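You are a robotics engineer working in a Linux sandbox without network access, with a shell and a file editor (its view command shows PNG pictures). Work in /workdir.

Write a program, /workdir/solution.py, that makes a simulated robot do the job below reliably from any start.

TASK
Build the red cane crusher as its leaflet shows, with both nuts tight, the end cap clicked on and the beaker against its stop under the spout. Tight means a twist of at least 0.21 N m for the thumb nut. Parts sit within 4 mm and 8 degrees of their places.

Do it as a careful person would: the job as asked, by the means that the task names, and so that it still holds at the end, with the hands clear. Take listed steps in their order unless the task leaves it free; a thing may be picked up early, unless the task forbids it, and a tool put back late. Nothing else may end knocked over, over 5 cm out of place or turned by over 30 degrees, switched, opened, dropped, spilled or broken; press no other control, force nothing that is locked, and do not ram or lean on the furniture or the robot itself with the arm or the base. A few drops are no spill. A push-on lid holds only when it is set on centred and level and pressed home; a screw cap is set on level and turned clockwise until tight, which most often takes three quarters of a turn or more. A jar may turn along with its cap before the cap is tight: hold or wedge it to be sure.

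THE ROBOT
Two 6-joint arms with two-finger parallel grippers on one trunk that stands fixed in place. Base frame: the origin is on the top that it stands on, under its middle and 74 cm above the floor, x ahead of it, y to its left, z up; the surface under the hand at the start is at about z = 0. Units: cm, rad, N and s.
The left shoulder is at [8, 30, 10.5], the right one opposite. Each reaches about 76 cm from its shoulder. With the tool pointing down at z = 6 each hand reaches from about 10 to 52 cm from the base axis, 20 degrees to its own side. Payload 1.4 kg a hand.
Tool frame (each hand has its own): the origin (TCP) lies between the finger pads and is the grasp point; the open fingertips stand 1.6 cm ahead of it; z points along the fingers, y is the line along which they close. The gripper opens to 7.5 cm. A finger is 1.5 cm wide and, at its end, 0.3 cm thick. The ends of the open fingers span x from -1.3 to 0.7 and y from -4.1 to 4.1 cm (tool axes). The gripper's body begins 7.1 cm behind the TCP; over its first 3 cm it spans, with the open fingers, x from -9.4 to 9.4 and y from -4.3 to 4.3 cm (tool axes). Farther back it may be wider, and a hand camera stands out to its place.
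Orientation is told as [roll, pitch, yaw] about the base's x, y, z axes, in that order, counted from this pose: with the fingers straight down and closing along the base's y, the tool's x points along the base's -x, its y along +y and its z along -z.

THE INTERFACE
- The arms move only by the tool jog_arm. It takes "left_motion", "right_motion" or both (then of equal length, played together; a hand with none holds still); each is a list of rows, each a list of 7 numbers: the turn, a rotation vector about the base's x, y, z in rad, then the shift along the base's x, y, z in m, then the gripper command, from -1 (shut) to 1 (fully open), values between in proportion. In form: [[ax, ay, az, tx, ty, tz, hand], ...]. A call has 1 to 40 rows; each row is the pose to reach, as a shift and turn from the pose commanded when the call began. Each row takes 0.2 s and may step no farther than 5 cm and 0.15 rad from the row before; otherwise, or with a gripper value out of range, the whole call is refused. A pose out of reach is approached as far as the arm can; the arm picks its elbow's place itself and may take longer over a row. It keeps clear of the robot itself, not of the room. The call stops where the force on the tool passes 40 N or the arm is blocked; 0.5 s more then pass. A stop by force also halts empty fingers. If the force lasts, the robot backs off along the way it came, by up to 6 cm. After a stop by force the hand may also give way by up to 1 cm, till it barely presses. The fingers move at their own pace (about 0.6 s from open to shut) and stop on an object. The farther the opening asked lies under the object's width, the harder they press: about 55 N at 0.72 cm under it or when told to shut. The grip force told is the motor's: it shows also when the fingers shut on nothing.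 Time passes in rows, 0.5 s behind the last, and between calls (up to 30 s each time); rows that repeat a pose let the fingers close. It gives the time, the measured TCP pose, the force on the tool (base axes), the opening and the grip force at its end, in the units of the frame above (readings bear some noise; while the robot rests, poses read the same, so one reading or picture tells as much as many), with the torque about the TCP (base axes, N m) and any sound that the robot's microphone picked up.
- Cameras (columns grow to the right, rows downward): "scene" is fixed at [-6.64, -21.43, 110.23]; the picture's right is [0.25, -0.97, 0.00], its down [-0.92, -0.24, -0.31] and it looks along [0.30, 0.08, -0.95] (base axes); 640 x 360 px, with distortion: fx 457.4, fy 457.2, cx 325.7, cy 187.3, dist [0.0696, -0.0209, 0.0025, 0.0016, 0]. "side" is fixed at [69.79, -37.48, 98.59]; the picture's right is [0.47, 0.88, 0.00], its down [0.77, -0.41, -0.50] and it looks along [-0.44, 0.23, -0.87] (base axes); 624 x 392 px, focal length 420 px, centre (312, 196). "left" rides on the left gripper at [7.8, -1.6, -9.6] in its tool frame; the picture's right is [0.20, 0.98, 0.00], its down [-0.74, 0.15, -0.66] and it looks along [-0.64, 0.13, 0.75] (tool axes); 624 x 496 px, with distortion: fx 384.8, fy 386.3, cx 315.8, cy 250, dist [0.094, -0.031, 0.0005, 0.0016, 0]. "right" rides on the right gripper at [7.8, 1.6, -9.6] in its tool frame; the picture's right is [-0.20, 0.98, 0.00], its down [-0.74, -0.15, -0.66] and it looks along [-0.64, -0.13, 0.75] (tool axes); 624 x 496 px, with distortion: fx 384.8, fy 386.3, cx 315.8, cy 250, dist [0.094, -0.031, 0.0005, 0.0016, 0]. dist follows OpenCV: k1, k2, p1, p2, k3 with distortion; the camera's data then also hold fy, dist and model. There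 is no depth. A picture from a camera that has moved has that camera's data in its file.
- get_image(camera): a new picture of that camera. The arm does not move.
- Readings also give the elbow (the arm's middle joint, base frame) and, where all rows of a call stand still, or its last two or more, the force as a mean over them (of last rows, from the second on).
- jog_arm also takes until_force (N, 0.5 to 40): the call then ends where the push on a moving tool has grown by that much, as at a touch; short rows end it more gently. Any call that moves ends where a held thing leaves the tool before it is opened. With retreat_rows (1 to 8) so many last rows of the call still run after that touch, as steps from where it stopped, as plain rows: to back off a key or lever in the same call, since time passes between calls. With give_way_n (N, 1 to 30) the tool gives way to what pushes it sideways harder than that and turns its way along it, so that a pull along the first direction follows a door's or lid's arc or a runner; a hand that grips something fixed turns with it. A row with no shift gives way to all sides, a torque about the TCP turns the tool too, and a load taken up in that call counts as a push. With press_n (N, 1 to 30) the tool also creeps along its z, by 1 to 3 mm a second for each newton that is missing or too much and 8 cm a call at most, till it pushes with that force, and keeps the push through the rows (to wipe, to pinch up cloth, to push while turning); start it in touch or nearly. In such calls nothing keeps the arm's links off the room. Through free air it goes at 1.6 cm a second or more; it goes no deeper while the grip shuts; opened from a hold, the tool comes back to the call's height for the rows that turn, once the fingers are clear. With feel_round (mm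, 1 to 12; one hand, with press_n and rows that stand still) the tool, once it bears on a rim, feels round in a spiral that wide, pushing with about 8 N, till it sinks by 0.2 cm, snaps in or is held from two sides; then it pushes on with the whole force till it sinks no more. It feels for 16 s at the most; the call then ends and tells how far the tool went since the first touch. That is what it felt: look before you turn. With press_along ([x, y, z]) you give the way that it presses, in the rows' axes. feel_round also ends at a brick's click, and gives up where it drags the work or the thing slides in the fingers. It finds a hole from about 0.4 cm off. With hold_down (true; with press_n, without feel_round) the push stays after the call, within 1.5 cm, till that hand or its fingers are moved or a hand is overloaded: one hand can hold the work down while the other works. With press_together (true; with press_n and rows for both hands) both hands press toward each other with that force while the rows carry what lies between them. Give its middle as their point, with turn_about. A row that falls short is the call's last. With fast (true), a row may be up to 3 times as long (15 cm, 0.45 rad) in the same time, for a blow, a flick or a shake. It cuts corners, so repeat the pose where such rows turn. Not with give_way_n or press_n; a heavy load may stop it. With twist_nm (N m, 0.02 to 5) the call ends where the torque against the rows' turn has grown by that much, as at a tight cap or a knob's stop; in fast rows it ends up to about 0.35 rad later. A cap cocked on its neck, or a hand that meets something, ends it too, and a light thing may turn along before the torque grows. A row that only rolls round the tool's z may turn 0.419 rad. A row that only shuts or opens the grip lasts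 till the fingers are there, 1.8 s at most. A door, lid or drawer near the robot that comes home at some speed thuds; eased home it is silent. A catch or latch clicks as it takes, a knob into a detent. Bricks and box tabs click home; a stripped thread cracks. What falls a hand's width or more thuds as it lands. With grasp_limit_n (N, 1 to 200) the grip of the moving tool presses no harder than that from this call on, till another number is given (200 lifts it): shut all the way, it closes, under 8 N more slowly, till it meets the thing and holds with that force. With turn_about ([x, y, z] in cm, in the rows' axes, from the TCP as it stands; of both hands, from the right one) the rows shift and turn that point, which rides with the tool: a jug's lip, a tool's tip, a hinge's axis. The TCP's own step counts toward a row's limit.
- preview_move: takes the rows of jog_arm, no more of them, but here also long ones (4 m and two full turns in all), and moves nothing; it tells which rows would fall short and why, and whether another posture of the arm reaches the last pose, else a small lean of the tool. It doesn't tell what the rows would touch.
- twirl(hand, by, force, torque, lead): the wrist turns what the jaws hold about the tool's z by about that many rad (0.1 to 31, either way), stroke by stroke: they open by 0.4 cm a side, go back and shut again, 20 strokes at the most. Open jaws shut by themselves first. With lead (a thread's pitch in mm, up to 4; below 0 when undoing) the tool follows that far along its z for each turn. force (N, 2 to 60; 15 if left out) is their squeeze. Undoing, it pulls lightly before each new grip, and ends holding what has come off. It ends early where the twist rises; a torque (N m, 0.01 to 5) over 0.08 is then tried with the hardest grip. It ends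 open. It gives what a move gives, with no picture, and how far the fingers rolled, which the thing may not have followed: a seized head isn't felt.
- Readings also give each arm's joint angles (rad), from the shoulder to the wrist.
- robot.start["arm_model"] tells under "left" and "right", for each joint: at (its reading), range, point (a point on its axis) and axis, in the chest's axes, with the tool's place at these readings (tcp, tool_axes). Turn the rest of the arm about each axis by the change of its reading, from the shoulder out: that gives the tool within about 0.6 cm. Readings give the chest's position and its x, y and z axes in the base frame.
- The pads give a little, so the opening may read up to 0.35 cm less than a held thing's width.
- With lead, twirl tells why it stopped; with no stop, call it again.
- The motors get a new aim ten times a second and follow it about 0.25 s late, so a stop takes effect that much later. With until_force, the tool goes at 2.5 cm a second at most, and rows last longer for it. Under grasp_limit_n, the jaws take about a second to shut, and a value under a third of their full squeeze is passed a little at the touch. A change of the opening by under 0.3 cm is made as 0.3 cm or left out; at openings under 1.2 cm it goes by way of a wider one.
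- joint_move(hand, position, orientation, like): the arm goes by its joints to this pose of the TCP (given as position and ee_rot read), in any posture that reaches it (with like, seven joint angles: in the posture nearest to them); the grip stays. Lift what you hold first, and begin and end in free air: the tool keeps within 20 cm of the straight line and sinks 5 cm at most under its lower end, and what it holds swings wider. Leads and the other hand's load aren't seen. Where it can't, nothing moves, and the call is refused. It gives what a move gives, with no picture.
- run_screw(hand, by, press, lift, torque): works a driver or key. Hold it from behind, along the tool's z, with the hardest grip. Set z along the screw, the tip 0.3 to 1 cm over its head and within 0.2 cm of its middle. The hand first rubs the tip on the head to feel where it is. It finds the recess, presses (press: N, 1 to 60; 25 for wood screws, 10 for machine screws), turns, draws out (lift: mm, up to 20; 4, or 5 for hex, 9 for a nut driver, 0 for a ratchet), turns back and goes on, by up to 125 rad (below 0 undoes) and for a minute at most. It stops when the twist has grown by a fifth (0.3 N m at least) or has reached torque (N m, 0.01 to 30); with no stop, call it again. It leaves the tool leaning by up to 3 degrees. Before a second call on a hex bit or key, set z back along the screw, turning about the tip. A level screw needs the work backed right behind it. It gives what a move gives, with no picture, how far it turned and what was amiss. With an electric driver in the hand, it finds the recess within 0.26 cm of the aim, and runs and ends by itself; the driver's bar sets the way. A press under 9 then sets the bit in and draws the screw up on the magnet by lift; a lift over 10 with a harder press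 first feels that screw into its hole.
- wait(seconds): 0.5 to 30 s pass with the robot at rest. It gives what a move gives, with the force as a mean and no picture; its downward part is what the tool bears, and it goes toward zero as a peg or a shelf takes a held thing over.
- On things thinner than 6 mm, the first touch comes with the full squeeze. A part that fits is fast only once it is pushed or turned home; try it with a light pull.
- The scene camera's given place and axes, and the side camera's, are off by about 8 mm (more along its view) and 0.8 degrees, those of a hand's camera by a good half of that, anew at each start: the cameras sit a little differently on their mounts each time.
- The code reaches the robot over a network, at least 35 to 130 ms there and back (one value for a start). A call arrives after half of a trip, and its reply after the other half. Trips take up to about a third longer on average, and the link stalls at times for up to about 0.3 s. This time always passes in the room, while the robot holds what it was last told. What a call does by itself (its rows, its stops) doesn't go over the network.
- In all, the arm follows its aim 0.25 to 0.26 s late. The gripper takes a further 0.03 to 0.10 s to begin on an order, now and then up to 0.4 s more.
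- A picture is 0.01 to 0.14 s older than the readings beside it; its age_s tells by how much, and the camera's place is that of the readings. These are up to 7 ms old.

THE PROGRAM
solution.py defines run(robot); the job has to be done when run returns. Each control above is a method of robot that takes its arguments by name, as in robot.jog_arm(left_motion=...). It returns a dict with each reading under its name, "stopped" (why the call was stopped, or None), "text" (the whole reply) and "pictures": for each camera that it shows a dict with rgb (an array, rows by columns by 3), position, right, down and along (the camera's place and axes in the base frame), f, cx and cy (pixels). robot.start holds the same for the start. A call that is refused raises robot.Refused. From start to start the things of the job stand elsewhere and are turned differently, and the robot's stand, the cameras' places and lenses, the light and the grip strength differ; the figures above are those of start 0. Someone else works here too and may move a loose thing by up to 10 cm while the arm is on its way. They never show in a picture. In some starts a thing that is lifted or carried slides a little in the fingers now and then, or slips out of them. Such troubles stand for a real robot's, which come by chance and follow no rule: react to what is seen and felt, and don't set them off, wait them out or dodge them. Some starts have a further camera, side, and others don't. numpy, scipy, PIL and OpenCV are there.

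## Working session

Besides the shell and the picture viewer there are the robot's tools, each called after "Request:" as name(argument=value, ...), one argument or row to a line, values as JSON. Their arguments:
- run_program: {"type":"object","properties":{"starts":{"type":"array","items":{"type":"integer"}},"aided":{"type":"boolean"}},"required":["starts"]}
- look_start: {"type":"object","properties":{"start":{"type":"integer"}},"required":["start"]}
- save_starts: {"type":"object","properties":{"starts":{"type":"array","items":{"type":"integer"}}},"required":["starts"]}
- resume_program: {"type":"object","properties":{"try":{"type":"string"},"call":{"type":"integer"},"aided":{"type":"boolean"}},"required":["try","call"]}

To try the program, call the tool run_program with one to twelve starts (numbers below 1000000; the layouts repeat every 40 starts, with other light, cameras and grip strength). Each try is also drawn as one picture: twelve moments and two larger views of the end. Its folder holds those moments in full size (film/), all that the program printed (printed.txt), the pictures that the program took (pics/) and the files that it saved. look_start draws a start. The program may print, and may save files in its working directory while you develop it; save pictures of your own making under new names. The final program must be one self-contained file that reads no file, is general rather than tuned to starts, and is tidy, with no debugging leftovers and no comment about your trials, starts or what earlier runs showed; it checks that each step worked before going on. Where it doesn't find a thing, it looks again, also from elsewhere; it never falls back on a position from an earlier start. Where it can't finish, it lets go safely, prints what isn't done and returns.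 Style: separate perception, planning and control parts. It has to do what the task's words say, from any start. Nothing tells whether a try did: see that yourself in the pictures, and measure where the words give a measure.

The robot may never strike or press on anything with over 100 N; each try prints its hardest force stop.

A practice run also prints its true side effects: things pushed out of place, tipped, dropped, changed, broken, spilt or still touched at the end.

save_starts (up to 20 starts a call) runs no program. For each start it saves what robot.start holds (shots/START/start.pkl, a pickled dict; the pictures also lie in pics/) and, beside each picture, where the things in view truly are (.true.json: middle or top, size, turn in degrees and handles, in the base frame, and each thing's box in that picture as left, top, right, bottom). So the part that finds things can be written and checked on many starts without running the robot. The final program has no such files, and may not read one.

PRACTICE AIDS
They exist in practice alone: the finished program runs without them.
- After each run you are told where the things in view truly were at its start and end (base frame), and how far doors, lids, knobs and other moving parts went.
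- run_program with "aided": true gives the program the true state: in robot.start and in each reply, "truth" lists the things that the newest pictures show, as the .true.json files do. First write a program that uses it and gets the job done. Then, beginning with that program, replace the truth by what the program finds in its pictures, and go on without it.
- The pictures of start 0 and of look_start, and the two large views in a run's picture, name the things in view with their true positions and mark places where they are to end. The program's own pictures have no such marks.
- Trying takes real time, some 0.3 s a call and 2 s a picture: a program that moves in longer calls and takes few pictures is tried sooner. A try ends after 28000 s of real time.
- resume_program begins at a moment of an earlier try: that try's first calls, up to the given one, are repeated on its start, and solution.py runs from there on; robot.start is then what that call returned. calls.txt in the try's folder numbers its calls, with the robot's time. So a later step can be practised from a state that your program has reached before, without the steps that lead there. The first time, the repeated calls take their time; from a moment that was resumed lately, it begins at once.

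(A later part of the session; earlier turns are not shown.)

View /workdir/tmp/a.png

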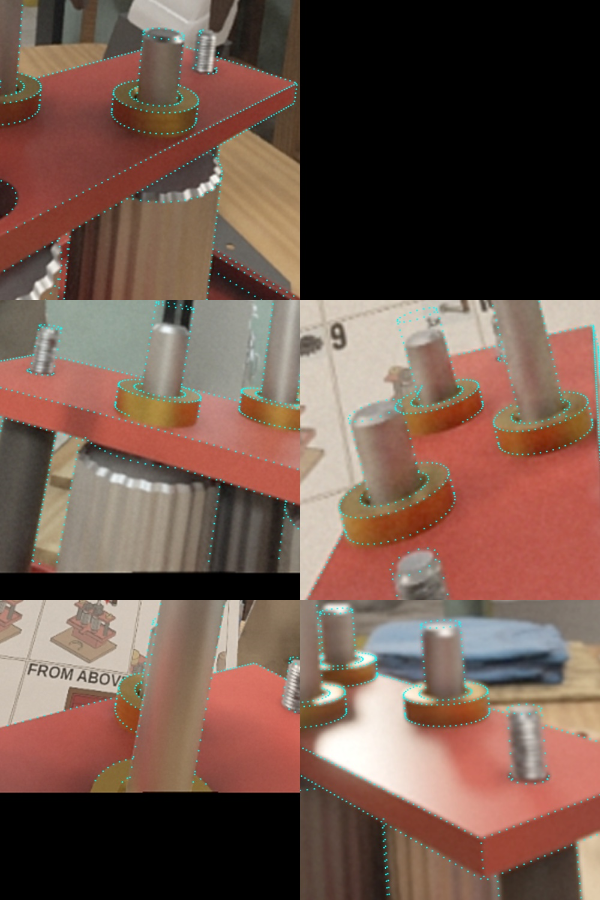

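```bash
cd /workdir && cat runs/03[2-9]_start*/log.txt | grep "^VERIFY" | sed -e 's/short roll/sroll/;s/long roll/lroll/;s/top plate/plate/;s/thumb nut/nut/;s/end cap/cap/' | awk '{print $2,$3,$4}' | python3 -c "
import sys,numpy as np,collections
D=collections.defaultdict(list)
for l in sys.stdin:
    k,f,w=l.split();D[k].append((float(f),round(float(w))))
for k,v in D.items(): print(k,len(v),sorted(v)[:9])
"; grep -n "def shows" -A10 src/d_sight.py; grep -n "def unhidden" -A14 src/d_sight.py; grep -n "^class Part" -A40 src/f_find.py
```

```text
bush 140 [(0.48, 74), (0.53, 73), (0.54, 77), (0.56, 64), (0.57, 80), (0.58, 78), (0.58, 113), (0.59, 76), (0.6, 107)]
lroll 24 [(0.6, 316), (0.63, 168), (0.63, 235), (0.64, 268), (0.65, 194), (0.66, 219), (0.66, 236), (0.66, 324), (0.67, 290)]
sroll 48 [(0.52, 227), (0.54, 205), (0.54, 269), (0.55, 128), (0.56, 247), (0.58, 189), (0.58, 240), (0.58, 304), (0.61, 273)]
sleeve 48 [(0.75, 70), (0.76, 127), (0.77, 157), (0.78, 158), (0.79, 129), (0.8, 117), (0.8, 120), (0.8, 139), (0.8, 151)]
plate 29 [(0.57, 479), (0.66, 397), (0.71, 424), (0.75, 557), (0.76, 427), (0.76, 499), (0.81, 337), (0.83, 460), (0.84, 438)]
nut 42 [(0.74, 174), (0.75, 140), (0.76, 162), (0.76, 163), (0.76, 184), (0.78, 85), (0.78, 148), (0.78, 156), (0.79, 143)]
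gear 63 [(0.42, 280), (0.46, 290), (0.46, 350), (0.5, 322), (0.51, 341), (0.52, 282), (0.54, 312), (0.55, 318), (0.55, 363)]
crank 75 [(0.4, 470), (0.59, 232), (0.59, 292), (0.6, 368), (0.65, 356), (0.65, 374), (0.66, 347), (0.67, 326), (0.67, 335)]
cap 21 [(0.67, 104), (0.68, 94), (0.72, 95), (0.72, 106), (0.74, 115), (0.75, 92), (0.76, 113), (0.77, 114), (0.79, 107)]
beaker 21 [(0.54, 156), (0.54, 172), (0.54, 200), (0.57, 79), (0.57, 130), (0.6, 151), (0.62, 208), (0.63, 232), (0.64, 199)]
73:    def shows(self, points, border=4, pad=0.18):
74-        """Which points lie in the picture and not behind the robot."""
75-        pixels, depth = self.project(points)
76-        seen = (depth > 3) & np.all((pixels > border) & (pixels < self.size - 1 - border), -1)
77-        if seen.any():
78-            balls, radii = self.robot_balls[0], self.robot_balls[1] + pad
79-            rays = carry(inverse(self.frame.world()), points[seen])
80-            near = in_the_way(balls, radii, rays) & (norm(balls) > radii + 2.3)
81-            along = unit(rays) @ balls[near].T
82-            seen[seen] = ~np.any((dot(balls[near], balls[near]) - along ** 2 < radii[near] ** 2) & (along > 0)
83-                                 & (along < norm(rays, True)), 1)
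125:def unhidden(points, eye, solids):
126-    """Which points no solid hides from the eye."""
127-    seen, rays = np.ones(len(points), bool), points - eye
128-    if len(points) and len(solids):
129-        middles, halves = np.array([s.at[:3, 3] for s in solids]), np.array([s.half for s in solids])
130-        for solid in itertools.compress(solids, in_the_way(middles - eye, norm(halves), rays)):
131-            enter, leave = solid.span(eye, rays)
132-            seen &= ~((enter < leave - 1e-6) & (enter < 1) & (leave > 0))
133-    return seen
134-
135-
136-class Outline:
137-    """The edges of a shape that a picture should show."""
138-
139-    def __init__(self, picture, shape, frame, screens=()):
151:class Part:
152-    """A part; `absences` counts the latest pictures that should have shown it and did not."""
153-    kind: Kind
154-    frame: Frame
155-    seat: Seat = None
156-    absences: int = 0
157-
158-    def solids(self):
159-        return [solid.moved(self.frame.world()) for solid in self.kind.shape.rough]
160-
161-    def screens(self):
162-        """Its solids that surely hide what lies behind them."""
163-        at = self.frame.world()
164-        return [solid.moved(at) for solid in self.kind.shape.fine if solid.half.max() > 0.5 and solid.half.min() > 0.2]
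165-
166-    def middle(self):
167-        return carry(self.frame.world(), self.kind.shape.middle)
168-
169-    def sit(self, seat, base, spread=1.0):
170-        """Makes the part ride in a seat of the base, turned about its axis as it is."""
171-        at = seat.at(yaw_of(inverse(base.frame.at) @ self.frame.world()))
172-        cov = doubt(np.array([2 * spread, 2 * spread, 3]) * DEG, np.array([0.15, 0.15, 0.3]) * spread)
173-        self.frame, self.seat = Frame(at, cov, base.frame), seat
174-
175-    def loosen(self, at):
176-        self.frame, self.seat, self.absences = Frame(at, doubt(3 * DEG, 0.2)), None, 0
177-
178-
179-@dataclass(eq=False)
180-class Scene:
181-    """What stands on the table. `boards` and `stands` hold shapes with their frames."""
182-    base: Part = None
183-    wood: tuple = None
184-    boards: list = field(default_factory=list)
185-    stands: list = field(default_factory=list)
186-    clutter: list = field(default_factory=list)
187-    parts: list = field(default_factory=list)
188-
189-    def things(self, without):
190-        return [part for part in [self.base] + self.parts if part and part not in without]
191-
```

```bash
cd /workdir && python3 - <<'E'
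exec(open('/workdir/dev/sub.py').read())
sub('g_track', '''def find_in_seat(scene, part, pictures):
''', '''def brass_on(scene, bush, picture):
    """The share of a bush's flange that a picture shows in the tint of brass."""
    ring = carry(bush.frame.world(), 1.02 * heading(np.arange(24) * np.pi / 12) + 1.7 * Z)
    seen = ring[picture.shows(ring) & unhidden(ring, picture.eye(), scene.screens([bush]))]
    columns, rows = np.round(picture.project(seen)[0]).astype(int).T
    return tints_of(picture, scene.wood)[TINTS.index("brass"), rows, columns].sum() / (255 * len(ring))


def find_in_seat(scene, part, pictures, least=0.42):
''')
sub('g_track', '''    return at if fit > 0.42 and weight > 20 else None
''', '''    if part.kind is BUSH and (fit < 0.62 or weight < 60) and all(brass_on(scene, part, each) < 0.1 for each in pictures):
        return None
    return at if fit > least and weight > 20 else None
''')
sub('k_work', '''    def snapped(self):
        return bool({"snap", "click"} & {*self.drive.sounds})

''', '')
sub('k_work', 'not self.snapped():', 'not self.drive.snapped():')
sub('k_work', '            if self.snapped():', '            if drive.snapped():')
sub('i_drive', '''    def balls(self, hand):
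''', '''    def snapped(self):
        """Whether something was heard to snap on, and not to pop off after that."""
        return next((sound != "pop" for sound in self.sounds[::-1] if sound in ("snap", "click", "pop")), False)

    def balls(self, hand):
''')
sub('l_build', '''        if seat.kind is CAP and "pop" in self.drive.sounds:
            part.loosen(part.frame.world())
            raise Trouble("the end cap has come off")
''', '''        if seat.kind is CAP and not self.drive.snapped():
            part.loosen(part.frame.world())
            raise Trouble("the end cap is not clicked on")
''')
sub('l_build', '''    def align_crank(self):
''', '''    def look_in(self, seat):
        """Looks whether a part that has gone astray has fallen into its seat."""
        scene, part = self.scene, Part(seat.kind, Frame(self.scene.base.frame.at, None))
        part.sit(seat, scene.base)
        scene.parts.append(part)
        try:
            at = find_in_seat(scene, part, self.view(part, (17, 28), 3), 0.55)
        finally:
            scene.parts.remove(part)
        if at is not None:
            scene.parts.append(part)
            self.last_seen = None
            self.confirm(part)

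    def align_crank(self):
''')
sub('l_build', '''            self.check_base()
            if seat.kind is CAP and self.scene.fitted(CRANK_SEAT)''', '''            self.check_base()
            if seat.kind in self.scene.missing() and not (self.held or self.scene.fitted(seat)):
                self.look_in(seat)
            if seat.kind is CAP and self.scene.fitted(CRANK_SEAT)''')
E
grep -h "'heard'" runs/03[6-9]_start*/log.txt | sed -e "s/.*'heard', //;s/).*//" | sort | uniq -c; grep -n "SETBACKS =" -B1 -A2 src/*.py; python3 dev/final.py; sed -n 191,225p src/f_find.py
```

```text
     21 'snap'
src/a_geom.py-40-# A search or a fit that finds nothing to go by ends in one of the latter errors.
src/a_geom.py:41:SETBACKS = (Trouble, ValueError, IndexError, cv2.error)
src/a_geom.py-42-
src/a_geom.py-43-
long 1708 121     if part.kind is BUSH and (fit < 0.62 or weight < 60) and all(brass_on(scene, part, each) < 0.1 for each in pictures):
3366 lines

    def fixtures(self):
        return self.clutter + [s.moved(frame.at) for shape, frame in self.boards + self.stands for s in shape.rough]

    def solids(self, without=()):
        return self.fixtures() + [s for part in self.things(without) for s in part.solids()]

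    def screens(self, without=()):
        """The solids that surely hide what lies behind them."""
        return ([s.moved(frame.at) for shape, frame in self.stands for s in shape.rough[:1] + shape.rough[2:]]
                + [s.moved(frame.at) for shape, frame in self.boards for s in [TILE_CORE] + shape.fine[1:]]
                + [s for part in self.things(without) for s in part.screens()])

    def fitted(self, seat):
        return next((part for part in self.parts if part.seat is seat), None)

    def loose(self, kind):
        return [part for part in self.parts if part.kind is kind and not part.seat]

    def missing(self):
        return [kind for kind, count in COUNTS.items() if sum(part.kind is kind for part in self.parts) < count]

    def walls(self):
        """The tall solids that stay where they are."""
        return [solid for solid in self.solids(self.parts) + TRUNK[:-1] if solid.at[2, 3] + solid.half[2] > 3.2]

    def is_open(self, point, in_nook):
        """Whether a point lies clear of the walls and before the leaflets, or else in the nook behind one."""
        for _, frame in self.stands:
            x, y, _ = carry(inverse(frame.at), point)
            if abs(y) < 22 and (x > 0 if abs(yaw_of(frame.at)) < 1 else x < (9 if in_nook else SHEET_DEPTH + 0.8)):
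                return False
        return min(solid.distance(point) for solid in self.walls()) > 0.5

    def floors(self, below):
```

```bash
cd /workdir && python3 - <<'E'
exec(open('/workdir/dev/sub.py').read())
sub('g_track', '''    if part.kind is BUSH and (fit < 0.62 or weight < 60) and all(brass_on(scene, part, each) < 0.1 for each in pictures):
        return None
    return at if fit > least and weight > 20 else None
''', '''    doubtful = part.kind is BUSH and (fit < 0.62 or weight < 60)
    if doubtful and all(brass_on(scene, part, picture) < 0.1 for picture in pictures):
        return None
    return at if fit > least and weight > 20 else None
''')
E
cat tmp/q34.py; python3 tmp/q34.py 2>&1 | tail -30; sed -n 1,110p src/b_arm.py; sed -n 95,146p src/c_shape.py
```

```text
exec(open('dev/fake.py').read().split("if __name__")[0])
for s in (12,11):
  W=fake(s)
  for seat in SEATS[:19]: force(W,seat)
  seat=SEATS[19];part=W.scene.loose(BEAKER)[0]
  at=W.scene.base.frame.at@pose(seat.place);sh=way_in(W.scene,seat);solids=W.scene.solids([part])
  for hand in HANDS:
    space=Space(W.arms[hand],hand_balls(hand,1.2),solids)
    az,lean,flip=lattice(np.arange(24)*15*DEG,np.arange(-75,76,7.5)*DEG,[0,np.pi]).T
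    T=at@spin(az)@pose((0,2.45,4.0))@spin(flip)@pose(axes=rot_about(Y,-lean)@TOOL_DOWN)@pose((-.15,0,-1.1))
    q=np.array([space.arm.joints_for(shifted(T,x)) for x in sh]);ok=space.arm.room(q).min(0)>.018
    g=np.min([space.clearance(p[ok],1.5,SLOPE) for p in q],0);g0=np.min([space.clearance(p[ok],1.5) for p in q],0)
    for k in np.argsort(-g)[:6]: print(s,hand,'gap %.2f %.2f az %.0f lean %.0f'%(g[k],g0[k],az[ok][k]/DEG,lean[ok][k]/DEG),T[ok][k][:3,2],T[ok][k][:3,0],'room %.2f'%space.arm.room(q[:,ok][:,k]).min())
12 left gap -0.00 -0.00 az 345 lean -30 [ 0.15  0.48 -0.87] [0.27 0.82 0.5 ] room 0.23
12 left gap -0.28 -0.02 az 345 lean -38 [ 0.19  0.58 -0.79] [0.24 0.75 0.61] room 0.22
12 left gap -0.46 -0.24 az 15 lean -38 [ 0.13 -0.6  -0.79] [ 0.17 -0.78  0.61] room 0.23
12 left gap -0.48 -0.22 az 345 lean -45 [ 0.22  0.67 -0.71] [0.22 0.67 0.71] room 0.21
12 left gap -0.49 -0.27 az 345 lean -22 [ 0.12  0.36 -0.92] [0.28 0.88 0.38] room 0.24
12 left gap -0.52 -0.29 az 15 lean -30 [ 0.1  -0.49 -0.87] [ 0.18 -0.85  0.5 ] room 0.23
12 right gap -0.58 -0.37 az 345 lean 68 [ 0.28  0.88 -0.38] [-0.12 -0.36 -0.92] room 0.61
12 right gap -0.87 -0.79 az 210 lean 52 [-0.36  0.71 -0.61] [ 0.28 -0.54 -0.79] room 0.67
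12 right gap -1.00 -0.77 az 330 lean 68 [ 0.5   0.78 -0.38] [-0.21 -0.32 -0.92] room 0.52
12 right gap -1.08 -1.08 az 195 lean 68 [-0.19  0.9  -0.38] [ 0.08 -0.37 -0.92] room 0.67
12 right gap -1.09 -0.74 az 345 lean 60 [ 0.27  0.82 -0.5 ] [-0.15 -0.48 -0.87] room 0.61
12 right gap -1.10 -0.89 az 330 lean 52 [ 0.43  0.67 -0.61] [-0.33 -0.51 -0.79] room 0.56
11 left gap 1.50 1.50 az 195 lean 15 [ 0.05 -0.25 -0.97] [-0.18  0.95 -0.26] room 0.60
11 left gap 1.50 1.50 az 195 lean 7 [ 0.03 -0.13 -0.99] [-0.19  0.97 -0.13] room 0.46
11 left gap 1.50 1.50 az 195 lean 0 [ 0.  0. -1.] [-0.19  0.98 -0.  ] room 0.27
11 left gap 1.50 1.50 az 195 lean -7 [-0.02  0.13 -0.99] [-0.19  0.97  0.13] room 0.07
11 left gap 1.50 1.50 az 165 lean 15 [-0.08 -0.24 -0.97] [ 0.32  0.91 -0.26] room 0.61
11 left gap 1.50 1.50 az 150 lean 22 [-0.21 -0.32 -0.92] [ 0.52  0.77 -0.38] room 0.67
11 right gap 1.50 1.50 az 180 lean 22 [ 0.03  0.38 -0.92] [-0.07 -0.92 -0.38] room 0.70
11 right gap 1.50 1.50 az 180 lean 15 [ 0.02  0.26 -0.97] [-0.07 -0.96 -0.26] room 0.64
11 right gap 1.50 1.50 az 195 lean 15 [-0.05  0.25 -0.97] [ 0.18 -0.95 -0.26] room 0.61
11 right gap 1.50 1.50 az 195 lean 30 [-0.09  0.49 -0.87] [ 0.16 -0.85 -0.5 ] room 0.60
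11 right gap 1.50 1.50 az 195 lean 22 [-0.07  0.38 -0.92] [ 0.18 -0.91 -0.38] room 0.71
11 right gap 1.50 1.50 az 210 lean 22 [-0.17  0.34 -0.92] [ 0.4  -0.83 -0.38] room 0.63
# ======================================================================================================================
# The robot's build
# ======================================================================================================================

SIDE = {"left": 1, "right": -1}
OTHER = {"left": "right", "right": "left"}
JOINT_LOW = np.array([-2.2, -1.3, 0.5, -1.52, 0.3, -2.04])
JOINT_HIGH = np.array([2.0, 2.0, 3.0, 1.52, 2.84, 2.04])
LINK_STEPS = np.array([[2, 0, 0], [0, 0, 26.41], [-6, 0, 24.5], [0, 0, 7.4], [0, 0, 0], [4.4, 0, 16.63]])
LINK_MASSES = ((1, (0, 0, 13), 1.5), (2, (-3, 0, 12), 1.0), (3, (0, 0, 3.7), 0.45), (5, (0, 0, 6), 1.15))
PARK = np.array([-1.1, -0.3, 1.25, 1.4, 1.57, 0.0])
TOOL_DOWN = np.diag([-1.0, 1.0, -1.0])
FULL_OPENING = 7.5
FINGER_TIP = 1.62
FINGER_EDGE = 0.8
# The finger, level by level along the tool's z: z, x of its slanted side, thickness.
FINGER = np.array([[-7.0, -9.3, 2.4], [-5.4, -9.3, 2.3], [-4.8, -7.5, 2.1], [-4.0, -5.8, 1.85], [-3.0, -4.5, 1.5],
                   [-1.0, -2.6, 0.75], [0.0, -1.7, 0.55], [FINGER_TIP, -0.35, 0.22]])
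FOOT_PLATES = [block((2.3, 9.7), (20 * side, 40 * side), (-1, 0.4)) for side in (1, -1)]
TRUNK = FOOT_PLATES + [tube(4.2, -1, 8, at=(6, 30)), tube(4.2, -1, 8, at=(6, -30)), tube(5.3, -1, 8.5),
                       rod((1, 0, 7), (-15, 0, 53), 2.2), tube(10, 52, 74, at=(-12, 0)),
                       block((-8, 4.5), (-23, 23), (-1, 12))]
GUARDED = TRUNK + [tube(6.6, 7.2, 12, at=(6, 30 * side)) for side in (1, -1)]
BODY, OTHER_ARM = "robot's body", "other arm"


class Arm:
    """An arm's kinematics. Its values tell how it differs from its drawing: the offsets of its joints' readings, the
    joints' sag per N m, and the steps of the camera's mount and of the arm's foot. For the step at hand it keeps the
    postures in which it failed, and by how much it is to shy from the robot's own parts."""
    EXPECTED = np.r_[np.zeros(6), np.array([0, 0.08, 0.1, 0.3, 1.0, 0.5]) * DEG, np.zeros(12)]
    SPREAD = np.r_[np.array([0.3, 1.2, 1.2, 3, 2, 2, 0.01, 0.06, 0.06, 0.2, 0.4, 0.3, 0.6, 0.6, 0.6]) * DEG,
                   [0.4] * 3, np.array([0.4, 1.0, 0.3]) * DEG, 1.5, 0.5, 0.5]

    def __init__(self, hand):
        self.hand, self.side, self.values = hand, SIDE[hand], self.EXPECTED.copy()
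        self.axes = np.array([-self.side * Z, Y, Y, Y, -self.side * X, -self.side * Z])
        self.start_afresh()

    def start_afresh(self):
        self.failed_in, self.shy = [], {BODY: 0.0, OTHER_ARM: 0.0}

    def foot(self):
        return nudged(pose((6.0, 30.0 * self.side, 10.5)), self.values[18:])

    def mount(self):
        """The camera's pose in the tool frame."""
        along = unit([-0.643, 0.1332 * self.side, 0.7543])
        right = unit(np.cross(along, Z))
        return nudged(pose((7.83, -1.62 * self.side, -9.65), np.c_[right, np.cross(along, right), along]),
                      self.values[12:18])

    def frames(self, q):
        """The frames of the six links, each at its joint, and of the tool: shape (..., 7, 4, 4)."""
        turns = rot((np.asarray(q) - [0, 0, 0, 0, np.pi / 2, 0])[..., None] * self.axes)
        foot = self.foot()
        frames, axes, origin = [], foot[:3, :3], foot[:3, 3]
        for j in range(6):
            axes = axes @ turns[..., j, :, :]
            frames.append(pose(origin, axes))
            origin = origin + axes @ LINK_STEPS[j]
        return np.stack(frames + [pose(origin, axes)], -3)

    def tool(self, q):
        return self.frames(q)[..., 6, :, :]

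    def jacobian(self, q, point):
        """Turn (rows 0 to 2) and shift (rows 3 to 5) of a point that rides on the tool, for each joint."""
        frames = self.frames(q)[..., :6, :, :]
        axes = (frames[..., :3, :3] @ self.axes[..., None])[..., 0]
        return np.swapaxes(np.concatenate([axes, np.cross(axes, point[..., None, :] - frames[..., :3, 3])], -1), -1, -2)

    def torques(self, q, load=0.0):
        """The torque (N m) about each joint of the arm's weight and of a load (kg) in its fingers."""
        frames = self.frames(q)
        axes = (frames[..., :6, :3, :3] @ self.axes[..., None])[..., 0]
        torques = np.zeros(np.shape(q))
        for link, middle, mass in LINK_MASSES + ((6, (0, 0, 0), load),):
            arms = carry(frames[..., link, :, :], middle)[..., None, :] - frames[..., :6, :3, 3]
            torques += dot(np.cross(arms, -0.0981 * mass * Z), axes) * (np.arange(6) <= link)
        return torques

    def joints_for(self, t):
        """The joints that give tool poses, elbow up; NaN where out of reach."""
        t = inverse(self.foot()) @ t
        x, z = t[..., :3, 0], t[..., :3, 2]
        wrist = t[..., :3, 3] - LINK_STEPS[5, 0] * x - LINK_STEPS[5, 2] * z
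        azimuth = np.arctan2(wrist[..., 1], wrist[..., 0])
        out, across = heading(azimuth), heading(azimuth + np.pi / 2)
        link = unit(z - dot(z, across)[..., None] * across)
        fourth = wrist - LINK_STEPS[3, 2] * link
        radius, height = dot(fourth, out) - LINK_STEPS[0, 0], fourth[..., 2]
        upper, fore = norm(LINK_STEPS[1:3])
        cosine = (radius ** 2 + height ** 2 - upper ** 2 - fore ** 2) / (2 * upper * fore)
        bend = np.arccos(np.where(np.abs(cosine) < 1, cosine, np.nan))
        q2 = np.arctan2(radius, height) - np.arctan2(fore * np.sin(bend), upper + fore * np.cos(bend))
        q3 = bend + np.arctan2(-LINK_STEPS[2, 0], LINK_STEPS[2, 2])
        q4 = wrap(np.arctan2(dot(link, out), link[..., 2]) - q2 - q3)
        q5 = np.arccos(np.clip(-self.side * dot(z, across), -1, 1))
        unrolled = np.cross(across, link)
        q6 = -self.side * np.arctan2(dot(np.cross(unrolled, x), z), dot(unrolled, x))
        return np.stack([-self.side * azimuth, q2, q3, q4, q5, q6], -1)

    def true_joints(self, read, load=0.0):
        return read + self.values[:6] + self.values[6:12] * self.torques(read, load)

    def read_joints(self, true, load=0.0):
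        guess = true - self.values[:6]
        return guess + true - self.true_joints(guess, load)



@dataclass(eq=False)
class Kind:
    """A kind of part, with its z along its axis. `signs` tell how it looks, its tints first, `rests` the tilts about
    its x in which it lies, and `fold` how often it repeats about its axis (0 if it is round). `puts` holds the tilts in
    which it may be let go on the table, each with the tilt that it then takes."""
    name: str
    shape: Shape
    signs: tuple = ()
    rests: tuple = (0,)
    fold: int = 0
    grips: tuple = ()
    puts: tuple = ((0, 0),)
    mass: float = 0.02

    def __post_init__(self):
        rim = np.concatenate([heading(np.arange(16) * np.pi / 8) + end * Z for end in (-1, 1)])
        self.hulls = [carry(s.at, (rim if s.round else lattice(*[(-1, 1)] * 3)) * s.half) for s in self.shape.rough]
        self.corners = np.concatenate(self.hulls)
        self.balls = np.concatenate([_balls_of(solid) for solid in self.shape.rough])
        self.centre = np.average([s.at[:3, 3] for s in self.shape.rough], 0, [s.half.prod() for s in self.shape.rough])

    def resting(self, axes, middle, level):
        """The pose in which the part, so turned, stands on a level with its middle over a point."""
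        origin = np.r_[middle[:2], 0] - axes @ self.shape.middle
        origin[2] = level - (self.corners @ axes[2]).min()
        return pose(origin, axes)


def _balls_of(solid):
    radius = min(solid.half.min(), 1.2)
    counts = np.ceil(2 * (solid.half - radius) / max(radius, 0.6) - 0.01).astype(int) + 1
    points = lattice(*[np.linspace(radius - half, half - radius, n) for half, n in zip(solid.half, counts)])
    if solid.round:
        points[:, :2] *= np.abs(points[:, :2]).max(1, keepdims=True) / np.maximum(norm(points[:, :2], True), 1e-9)
    return np.c_[carry(solid.at, points), np.full(len(points), 1.15 * radius)]


SOCKETS = ((-3.1, 1.55), (3.1, 1.55), (0.0, 4.85))
STUDS = ((-8.2, 3.2), (8.2, 3.2))
BOARD_TOP, BASE_TOP, TRAY_FLOOR, SOCKET_TOP, STUD_TOP = 1.2, 1.6, 8.0, 9.2, 18.6
PLATE_TOP, THREAD = 17.1, 0.75
STOP_MIDDLE = np.array([0.0, -5.62, 0.0])
CARD_LEAN, SHEET_DEPTH = 30 * DEG, 19.7


def _base_shape():
    fine = [block((-11.5, 11.5), (-9, 9), (0, BASE_TOP)), block((-7, 7), (0.45, 5.95), (BASE_TOP, 7)),
            block((-10.5, 10.5), (-1.3, 7.7), (7, TRAY_FLOOR)), block((-1.3, 1.3), (-4, -1.3), (7.7, 7.95)),
            block((-10.5, 10.5), (7.4, 7.7), (TRAY_FLOOR, 8.7))]
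    for side in (-1, 1):
```

```bash
cd /workdir && sed -n 110,163p src/b_arm.py; sed -n 78,95p src/c_shape.py; cat > tmp/q43.py <<'E'
exec(open('dev/fake.py').read().split("if __name__")[0])
W=fake(12)
for seat in SEATS[:19]: force(W,seat)
seat=SEATS[19];part=W.scene.loose(BEAKER)[0];B=W.scene.base.frame.at.copy()
print('base',B[:3,3],yaw_of(B)/DEG,'seat',carry(B,seat.place),'feet',[W.arms[h].foot()[:3,3] for h in HANDS],'beaker',part.middle())
for dx,dy,dyaw in ((0,0,0),(2,0,0),(3,0,0),(4,0,0),(2.5,-2.5,0),(2.5,2.5,0),(0,0,15),(0,0,-15),(0,0,25),(0,0,-25)):
    W.scene.base.frame.at=shifted(B,np.array([dx,dy,0]))@spin(dyaw*DEG)
    H=Handling(W.arms,W.scene,part);E=H.efforts(W.scene.base.frame.at@pose(seat.place),way_in(W.scene,seat))
    print(dx,dy,dyaw,[(h,round(float(e.min()),1)) for (h,g),e in E.items()])
E
python3 tmp/q43.py; ls runs | grep start12
```

```text
    def room(self, q):
        """How far true postures are from the joints' ends and from the stretched elbow and wrist."""
        read = q - self.values[:6]
        return np.nan_to_num(np.minimum(read - JOINT_LOW, JOINT_HIGH - read).min(-1), nan=-1.0)

    def camera(self, read):
        """The camera's pose for read joints, and its step for a change of each of the values."""
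        true, foot = self.true_joints(read), self.foot()
        tool = self.tool(true)
        camera = tool @ self.mount()
        rates, by_foot = self.jacobian(true, camera[:3, 3]), np.eye(6)
        by_foot[3:, :3] = -skew(camera[:3, 3] - foot[:3, 3])
        return camera, np.c_[rates, rates * self.torques(read), np.kron(np.eye(2), tool[:3, :3]), by_foot]

    def balls(self, q, riding):
        """Middles and radii of balls that fill the arm, with the balls that ride on the tool first."""
        frames = self.frames(q)
        groups = [(6, riding)] + [(link, LINK_BALLS[link]) for link in (3, 2, 1)]
        return (np.concatenate([carry(frames[..., link, :, :], balls[:, :3]) for link, balls in groups], -2),
                np.concatenate([balls[:, 3] for _, balls in groups]))


def _finger_balls():
    balls, z = [], FINGER_TIP - 0.11
    while z > -6.5:
        back, thickness = (np.interp(z, FINGER[:, 0], FINGER[:, k]) for k in (1, 2))
        radius, pitch = thickness / 2, max(0.4, thickness * 0.75)
        first, last = back + 1.2 * radius, FINGER_EDGE - radius
        balls += [(x, radius, z, radius) for x in np.linspace(first, last, int(np.ceil((last - first) / pitch)) + 1)]
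        z -= pitch
    return np.array(balls)


def _row_of_balls(a, b, radius, count):
    return np.c_[np.linspace(a, b, count), np.full(count, radius)]


FINGER_BALLS = _finger_balls()
PALM_BALLS = np.c_[lattice(np.linspace(-8.2, -0.4, 5), np.linspace(-3.2, 3.2, 4), [-7.2]), np.full(20, 1.4)]
LINK_BALLS = {1: np.r_[_row_of_balls((0, 0, 0), (0, 0, 22), 3.6, 6), [[0, 0, 26.4, 4.8]]],
              2: np.r_[[[-5.5, 0, 3, 5.8]], _row_of_balls((-6, 0, 8), (-6, 0, 20), 3.4, 4), [[-6, 0, 24.5, 4.6]]],
              3: np.array([[-5.5, 0, 7.0, 3.5], [-8.0, 0, 7.4, 3.5]])}


def hand_balls(hand, opening):
    """Balls (x, y, z, radius) that fill the fingers, the gripper's body and the camera, in the tool frame."""
    finger = FINGER_BALLS + [0, opening / 2, 0, 0]
    across = -SIDE[hand] * 1.8
    return np.r_[finger, finger * [1, -1, 1, 1], PALM_BALLS, _row_of_balls((-4.4, 0, -10), (-4.4, 0, -17), 3.3, 4),
                 [[-8, 0, -9.3, 1.7]], _row_of_balls((0, 0.2 * across, -12), (7, across, -11), 0.9, 6),
                 [[9.0, across, -10.7, 2.0]]]


        facing = pose(middle, rot_onto(Z, unit(eye - middle)))
        outline = self.placed(self._ring((0, 0), radius, radius ** 2 / norm(eye - middle)), facing)
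        return np.r_[rows[~hidden], outline[outline[:, 2] > level]]


@dataclass(eq=False)
class Grip:
    """The fingers close across `width` about a point of a part, which then lies about `depth` ahead of the TCP. Where
    `past` is given, the fingertips reach just so far past that point along the part's axis, from its top and from its
    bottom. With `slack`, the part may turn in the fingers and so be narrower by that much."""
    point: tuple
    width: float
    depth: float = 1.0
    past: tuple = None
    effort: float = 0.0
    turns: int = 24
    slack: float = 0.0

base [23.12 28.53  0.01] -92.9047627879722 seat [17.52 28.81  1.72] feet [array([ 5.85, 30.27, 10.99]), array([  5.86, -30.27,  10.56])] beaker [21.02 45.77  3.58]
0 0 0 [('left', inf), ('left', inf), ('right', inf), ('right', inf)]
2 0 0 [('left', inf), ('left', inf), ('right', inf), ('right', inf)]
3 0 0 [('left', inf), ('left', 6.4), ('right', inf), ('right', inf)]
4 0 0 [('left', 0.8), ('left', 2.9), ('right', inf), ('right', 11.6)]
2.5 -2.5 0 [('left', 0.8), ('left', 3.1), ('right', inf), ('right', 8.7)]
2.5 2.5 0 [('left', 6.4), ('left', 3.1), ('right', inf), ('right', inf)]
0 0 15 [('left', inf), ('left', inf), ('right', inf), ('right', inf)]
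0 0 -15 [('left', inf), ('left', inf), ('right', inf), ('right', inf)]
0 0 25 [('left', 8.7), ('left', 3.1), ('right', inf), ('right', 8.6)]
0 0 -25 [('left', 1.1), ('left', 3.5), ('right', inf), ('right', inf)]
012_start12
024_start12
027_start12
028_start12
034_start12
035_start12
```

```bash
cd /workdir && head -40 src/a_geom.py; grep -n "BASE\.\|BASE,\|is BASE" src/*.py | cut -c1-150; grep -n "turning_leg" src/*.py dev/*.py
```

```text
"""Builds the cane crusher with two arms. Units: cm, rad, N, s; poses are 4 x 4 matrices in the base frame."""
import contextlib
import functools
import itertools
from dataclasses import dataclass, field

import cv2
import numpy as np
from scipy import ndimage, sparse
from scipy.linalg import block_diag
from scipy.sparse.csgraph import connected_components, dijkstra
from scipy.spatial.distance import cdist
from scipy.spatial.transform import Rotation

X, Y, Z = np.eye(3)
DEG = np.pi / 180
HANDS = ("left", "right")


def log(*words):
    pass


def snap(*words):
    pass


class Trouble(Exception):
    """A step did not work."""


class Missed(Trouble):
    """A part was not where a hand went for it."""


class Lost(Trouble):
    """A part was sought all over the table in vain."""


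# A search or a fit that finds nothing to go by ends in one of the latter errors.
src/e_calib.py:77:        shape, count = thing.kind.shape, 12 if thing.kind is BASE else 4
src/f_find.py:139:        found = [Outline(picture, BASE.shape, frame).scores(20) for picture in best]
src/f_find.py:142:    best = sorted(pictures, key=lambda picture: -Outline(picture, BASE.shape, turned(0)).share)[:6]
src/g_track.py:159:    found = [refine(BASE.shape, start, pictures, (), level, (20, 20, 10, 5, 3, 3, 3, 2.5, 2))
src/j_scout.py:63:        base = Part(BASE, Frame(find_base(pictures), None))
src/h_plan.py:199:    def turning_leg(self, poses):
src/l_build.py:148:                leg = Handling(self.arms, scene, crank).turning_leg(turns[[0, 6, -1]] @ crank.frame.world())
```

```bash
cd /workdir && python3 - <<'E'
exec(open('/workdir/dev/sub.py').read())
sub('a_geom','from dataclasses import dataclass, field\n','from dataclasses import dataclass, field, replace\n')
sub('c_shape','BASE = Kind("base", _base_shape())','BASE = Kind("base", _base_shape(), fold=1, grips=[Grip((*SOCKETS[2], 8.8), 2.82, past=(0.5, 0.5))])')
sub('h_plan','''    def turning_leg(self, poses):
        """The leg in whose hold the part is best turned through poses, with as long a lever as may be."""
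''','''    def guiding_leg(self, poses):
        """The leg in whose hold the part is best led through poses, with as long a lever as may be."""
''')
sub('h_plan','no hand can turn the {self.kind.name}")\n        return self._leg','no hand can move the {self.kind.name}")\n        return self._leg')
sub('l_build','turning_leg','guiding_leg')
sub('h_plan','''def rests_for(scene, part):
''','''def place_for_base(arms, scene):
    """The base's pose; but if no hand could set the beaker under the spout there, one nearby in which a hand can."""
    at, others = scene.base.frame.at, scene.solids([scene.base])

    def effort(shift):
        base = Part(BASE, Frame(shifted(at, shift), None))
        parts = [Part(seat.kind, Frame(seat.at(0), None, base.frame), seat) for seat in SEATS]
        handling = Handling(arms, replace(scene, base=base, parts=parts), parts[-1])
        return min(each.min() for each in handling.efforts(handling.start, way_in(scene, SEATS[-1])).values())

    def gap(shift):
        return min((solid.distance(carry(at, BASE.balls[:, :3]) + shift) - BASE.balls[:, 3]).min() for solid in others)

    log("BEAKER EFFORT", effort(0 * Z))
    if effort(0 * Z) < 8:
        return at
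    shifts = [shift for shift in 3.8 * heading(np.arange(16) * np.pi / 8) if gap(shift) > min(gap(0 * Z) - 0.1, 0.5)]
    return shifted(at, min([0 * Z] + shifts, key=lambda shift: effort(shift) + effort(0.85 * shift)))


def rests_for(scene, part):
''')
E
cat > tmp/q44.py <<'E'
exec(open('dev/lib.py').read())
import re
def log(*a):
    if a[0]=='BEAKER EFFORT': E.append(a[1])
res={}
for f in sorted(glob.glob('runs/0[23][0-9]_start*/scene.pkl'))[int(sys.argv[1])::2]:
    s=int(re.search(r'start(\d+)',f)[1])%40
    if f<'runs/027': continue
    d=pickle.load(open(f,'rb'));S=unpack_scene(d);M=models();E=[]
    for h in HANDS: M[h].values=d['values'][h]
    t=time.time();g=place_for_base(M,S);sh=g[:3,3]-S.base.frame.at[:3,3]
    if E[0]>2 or sh.any(): print(f[5:-10],s,round(E[0],1),sh,round(time.time()-t,1))
    if sh.any():
        L=Handling(M,S,S.base).guiding_leg([S.base.frame.at,g]);print('   ',L.hand,(S.base.frame.at@L.hold)[:3,2],(S.base.frame.at@L.hold)[:3,1],round(time.time()-t,1))
E
python3 tmp/q44.py 0 & python3 tmp/q44.py 1; wait
```

```text
027_start12 12 inf [3.8 0.  0. ] 5.6
    left [ 0.32 -0.21 -0.92] [ 0.54  0.84 -0.  ] 6.2
028_start12 12 inf [ 2.69 -2.69  0.  ] 4.9
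    left [ 0.32 -0.21 -0.92] [ 0.54  0.84 -0.  ] 4.9
036_start51 11 2.8 [0. 0. 0.] 0.6
```

```bash
cd /workdir && cat > tmp/q45.py <<'E'
exec(open('dev/lib.py').read())
d=pickle.load(open('runs/028_start12/scene.pkl','rb'));S=unpack_scene(d);M=models()
for h in HANDS: M[h].values=d['values'][h]
at=S.base.frame.at;H=Handling(M,S,S.base)
for sh in ((3.8,0,0),(2.7,-2.7,0)):
    sh=np.array(sh);E=H.efforts(at,(0*Z,sh))
    for (h,g),e in E.items():
        T=(at@holds_for(BASE,g)[0])[np.isfinite(e)];e=e[np.isfinite(e)];q=M[h].joints_for(T)
        tau=np.einsum('j,njk->nk',20*unit(sh),M[h].jacobian(q,T[:,:3,3])[:,3:,:])/100
        aim=q+tau/Driver.STIFFNESS;c=e+norm(tau[:,3:])
        for k in np.argsort(c)[:3]: print(sh,h,len(e),'e %.1f'%e[k],'z',T[k,:3,2],'y',T[k,:3,1],'tau',tau[k,3:],'room %.2f'%M[h].room(aim[k]))
E
python3 tmp/q45.py
```

```text
[3.8 0.  0. ] left 85 e 2.4 z [ 0.82  0.42 -0.38] y [-0.46  0.89  0.  ] tau [-2.39  0.34  0.4 ] room 0.19
[3.8 0.  0. ] left 85 e 0.4 z [ 0.37  0.08 -0.92] y [-0.21  0.98  0.  ] tau [-4.75  0.37  0.18] room 0.77
[3.8 0.  0. ] left 85 e 0.4 z [ 0.38 -0.02 -0.92] y [ 0.05  1.   -0.  ] tau [-4.76  0.31 -0.04] room 0.76
[3.8 0.  0. ] right 4 e 2.7 z [ 0.82  0.42 -0.38] y [-0.46  0.89  0.  ] tau [-0.48  2.21 -0.4 ] room 0.23
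[3.8 0.  0. ] right 4 e 3.0 z [ 0.77  0.39 -0.5 ] y [-0.46  0.89  0.  ] tau [-0.65  2.45 -0.4 ] room 0.29
[3.8 0.  0. ] right 4 e 2.9 z [-0.44  0.86 -0.26] y [-0.89 -0.46  0.  ] tau [-1.27  3.03 -0.78] room 0.57
[ 2.7 -2.7  0. ] left 86 e 0.6 z [-0.14 -0.22 -0.97] y [-0.84  0.54  0.  ] tau [-2.45 -2.76  0.86] room 0.41
[ 2.7 -2.7  0. ] left 86 e 0.5 z [-0.07 -0.11 -0.99] y [-0.84  0.54  0.  ] tau [-2.79 -2.65  0.86] room 0.50
[ 2.7 -2.7  0. ] left 86 e 0.4 z [ 0.26 -0.28 -0.92] y [ 0.74  0.67 -0.  ] tau [-3.43 -2.31 -0.04] room 0.76
[ 2.7 -2.7  0. ] right 7 e 3.0 z [-0.44  0.86 -0.26] y [-0.89 -0.46  0.  ] tau [ 0.51  1.58 -0.27] room 0.42
[ 2.7 -2.7  0. ] right 7 e 2.7 z [-0.42  0.82 -0.38] y [-0.89 -0.46  0.  ] tau [ 0.69  1.92 -0.27] room 0.48
[ 2.7 -2.7  0. ] right 7 e 2.9 z [-0.39  0.77 -0.5 ] y [-0.89 -0.46  0.  ] tau [ 0.88  2.22 -0.27] room 0.16
```

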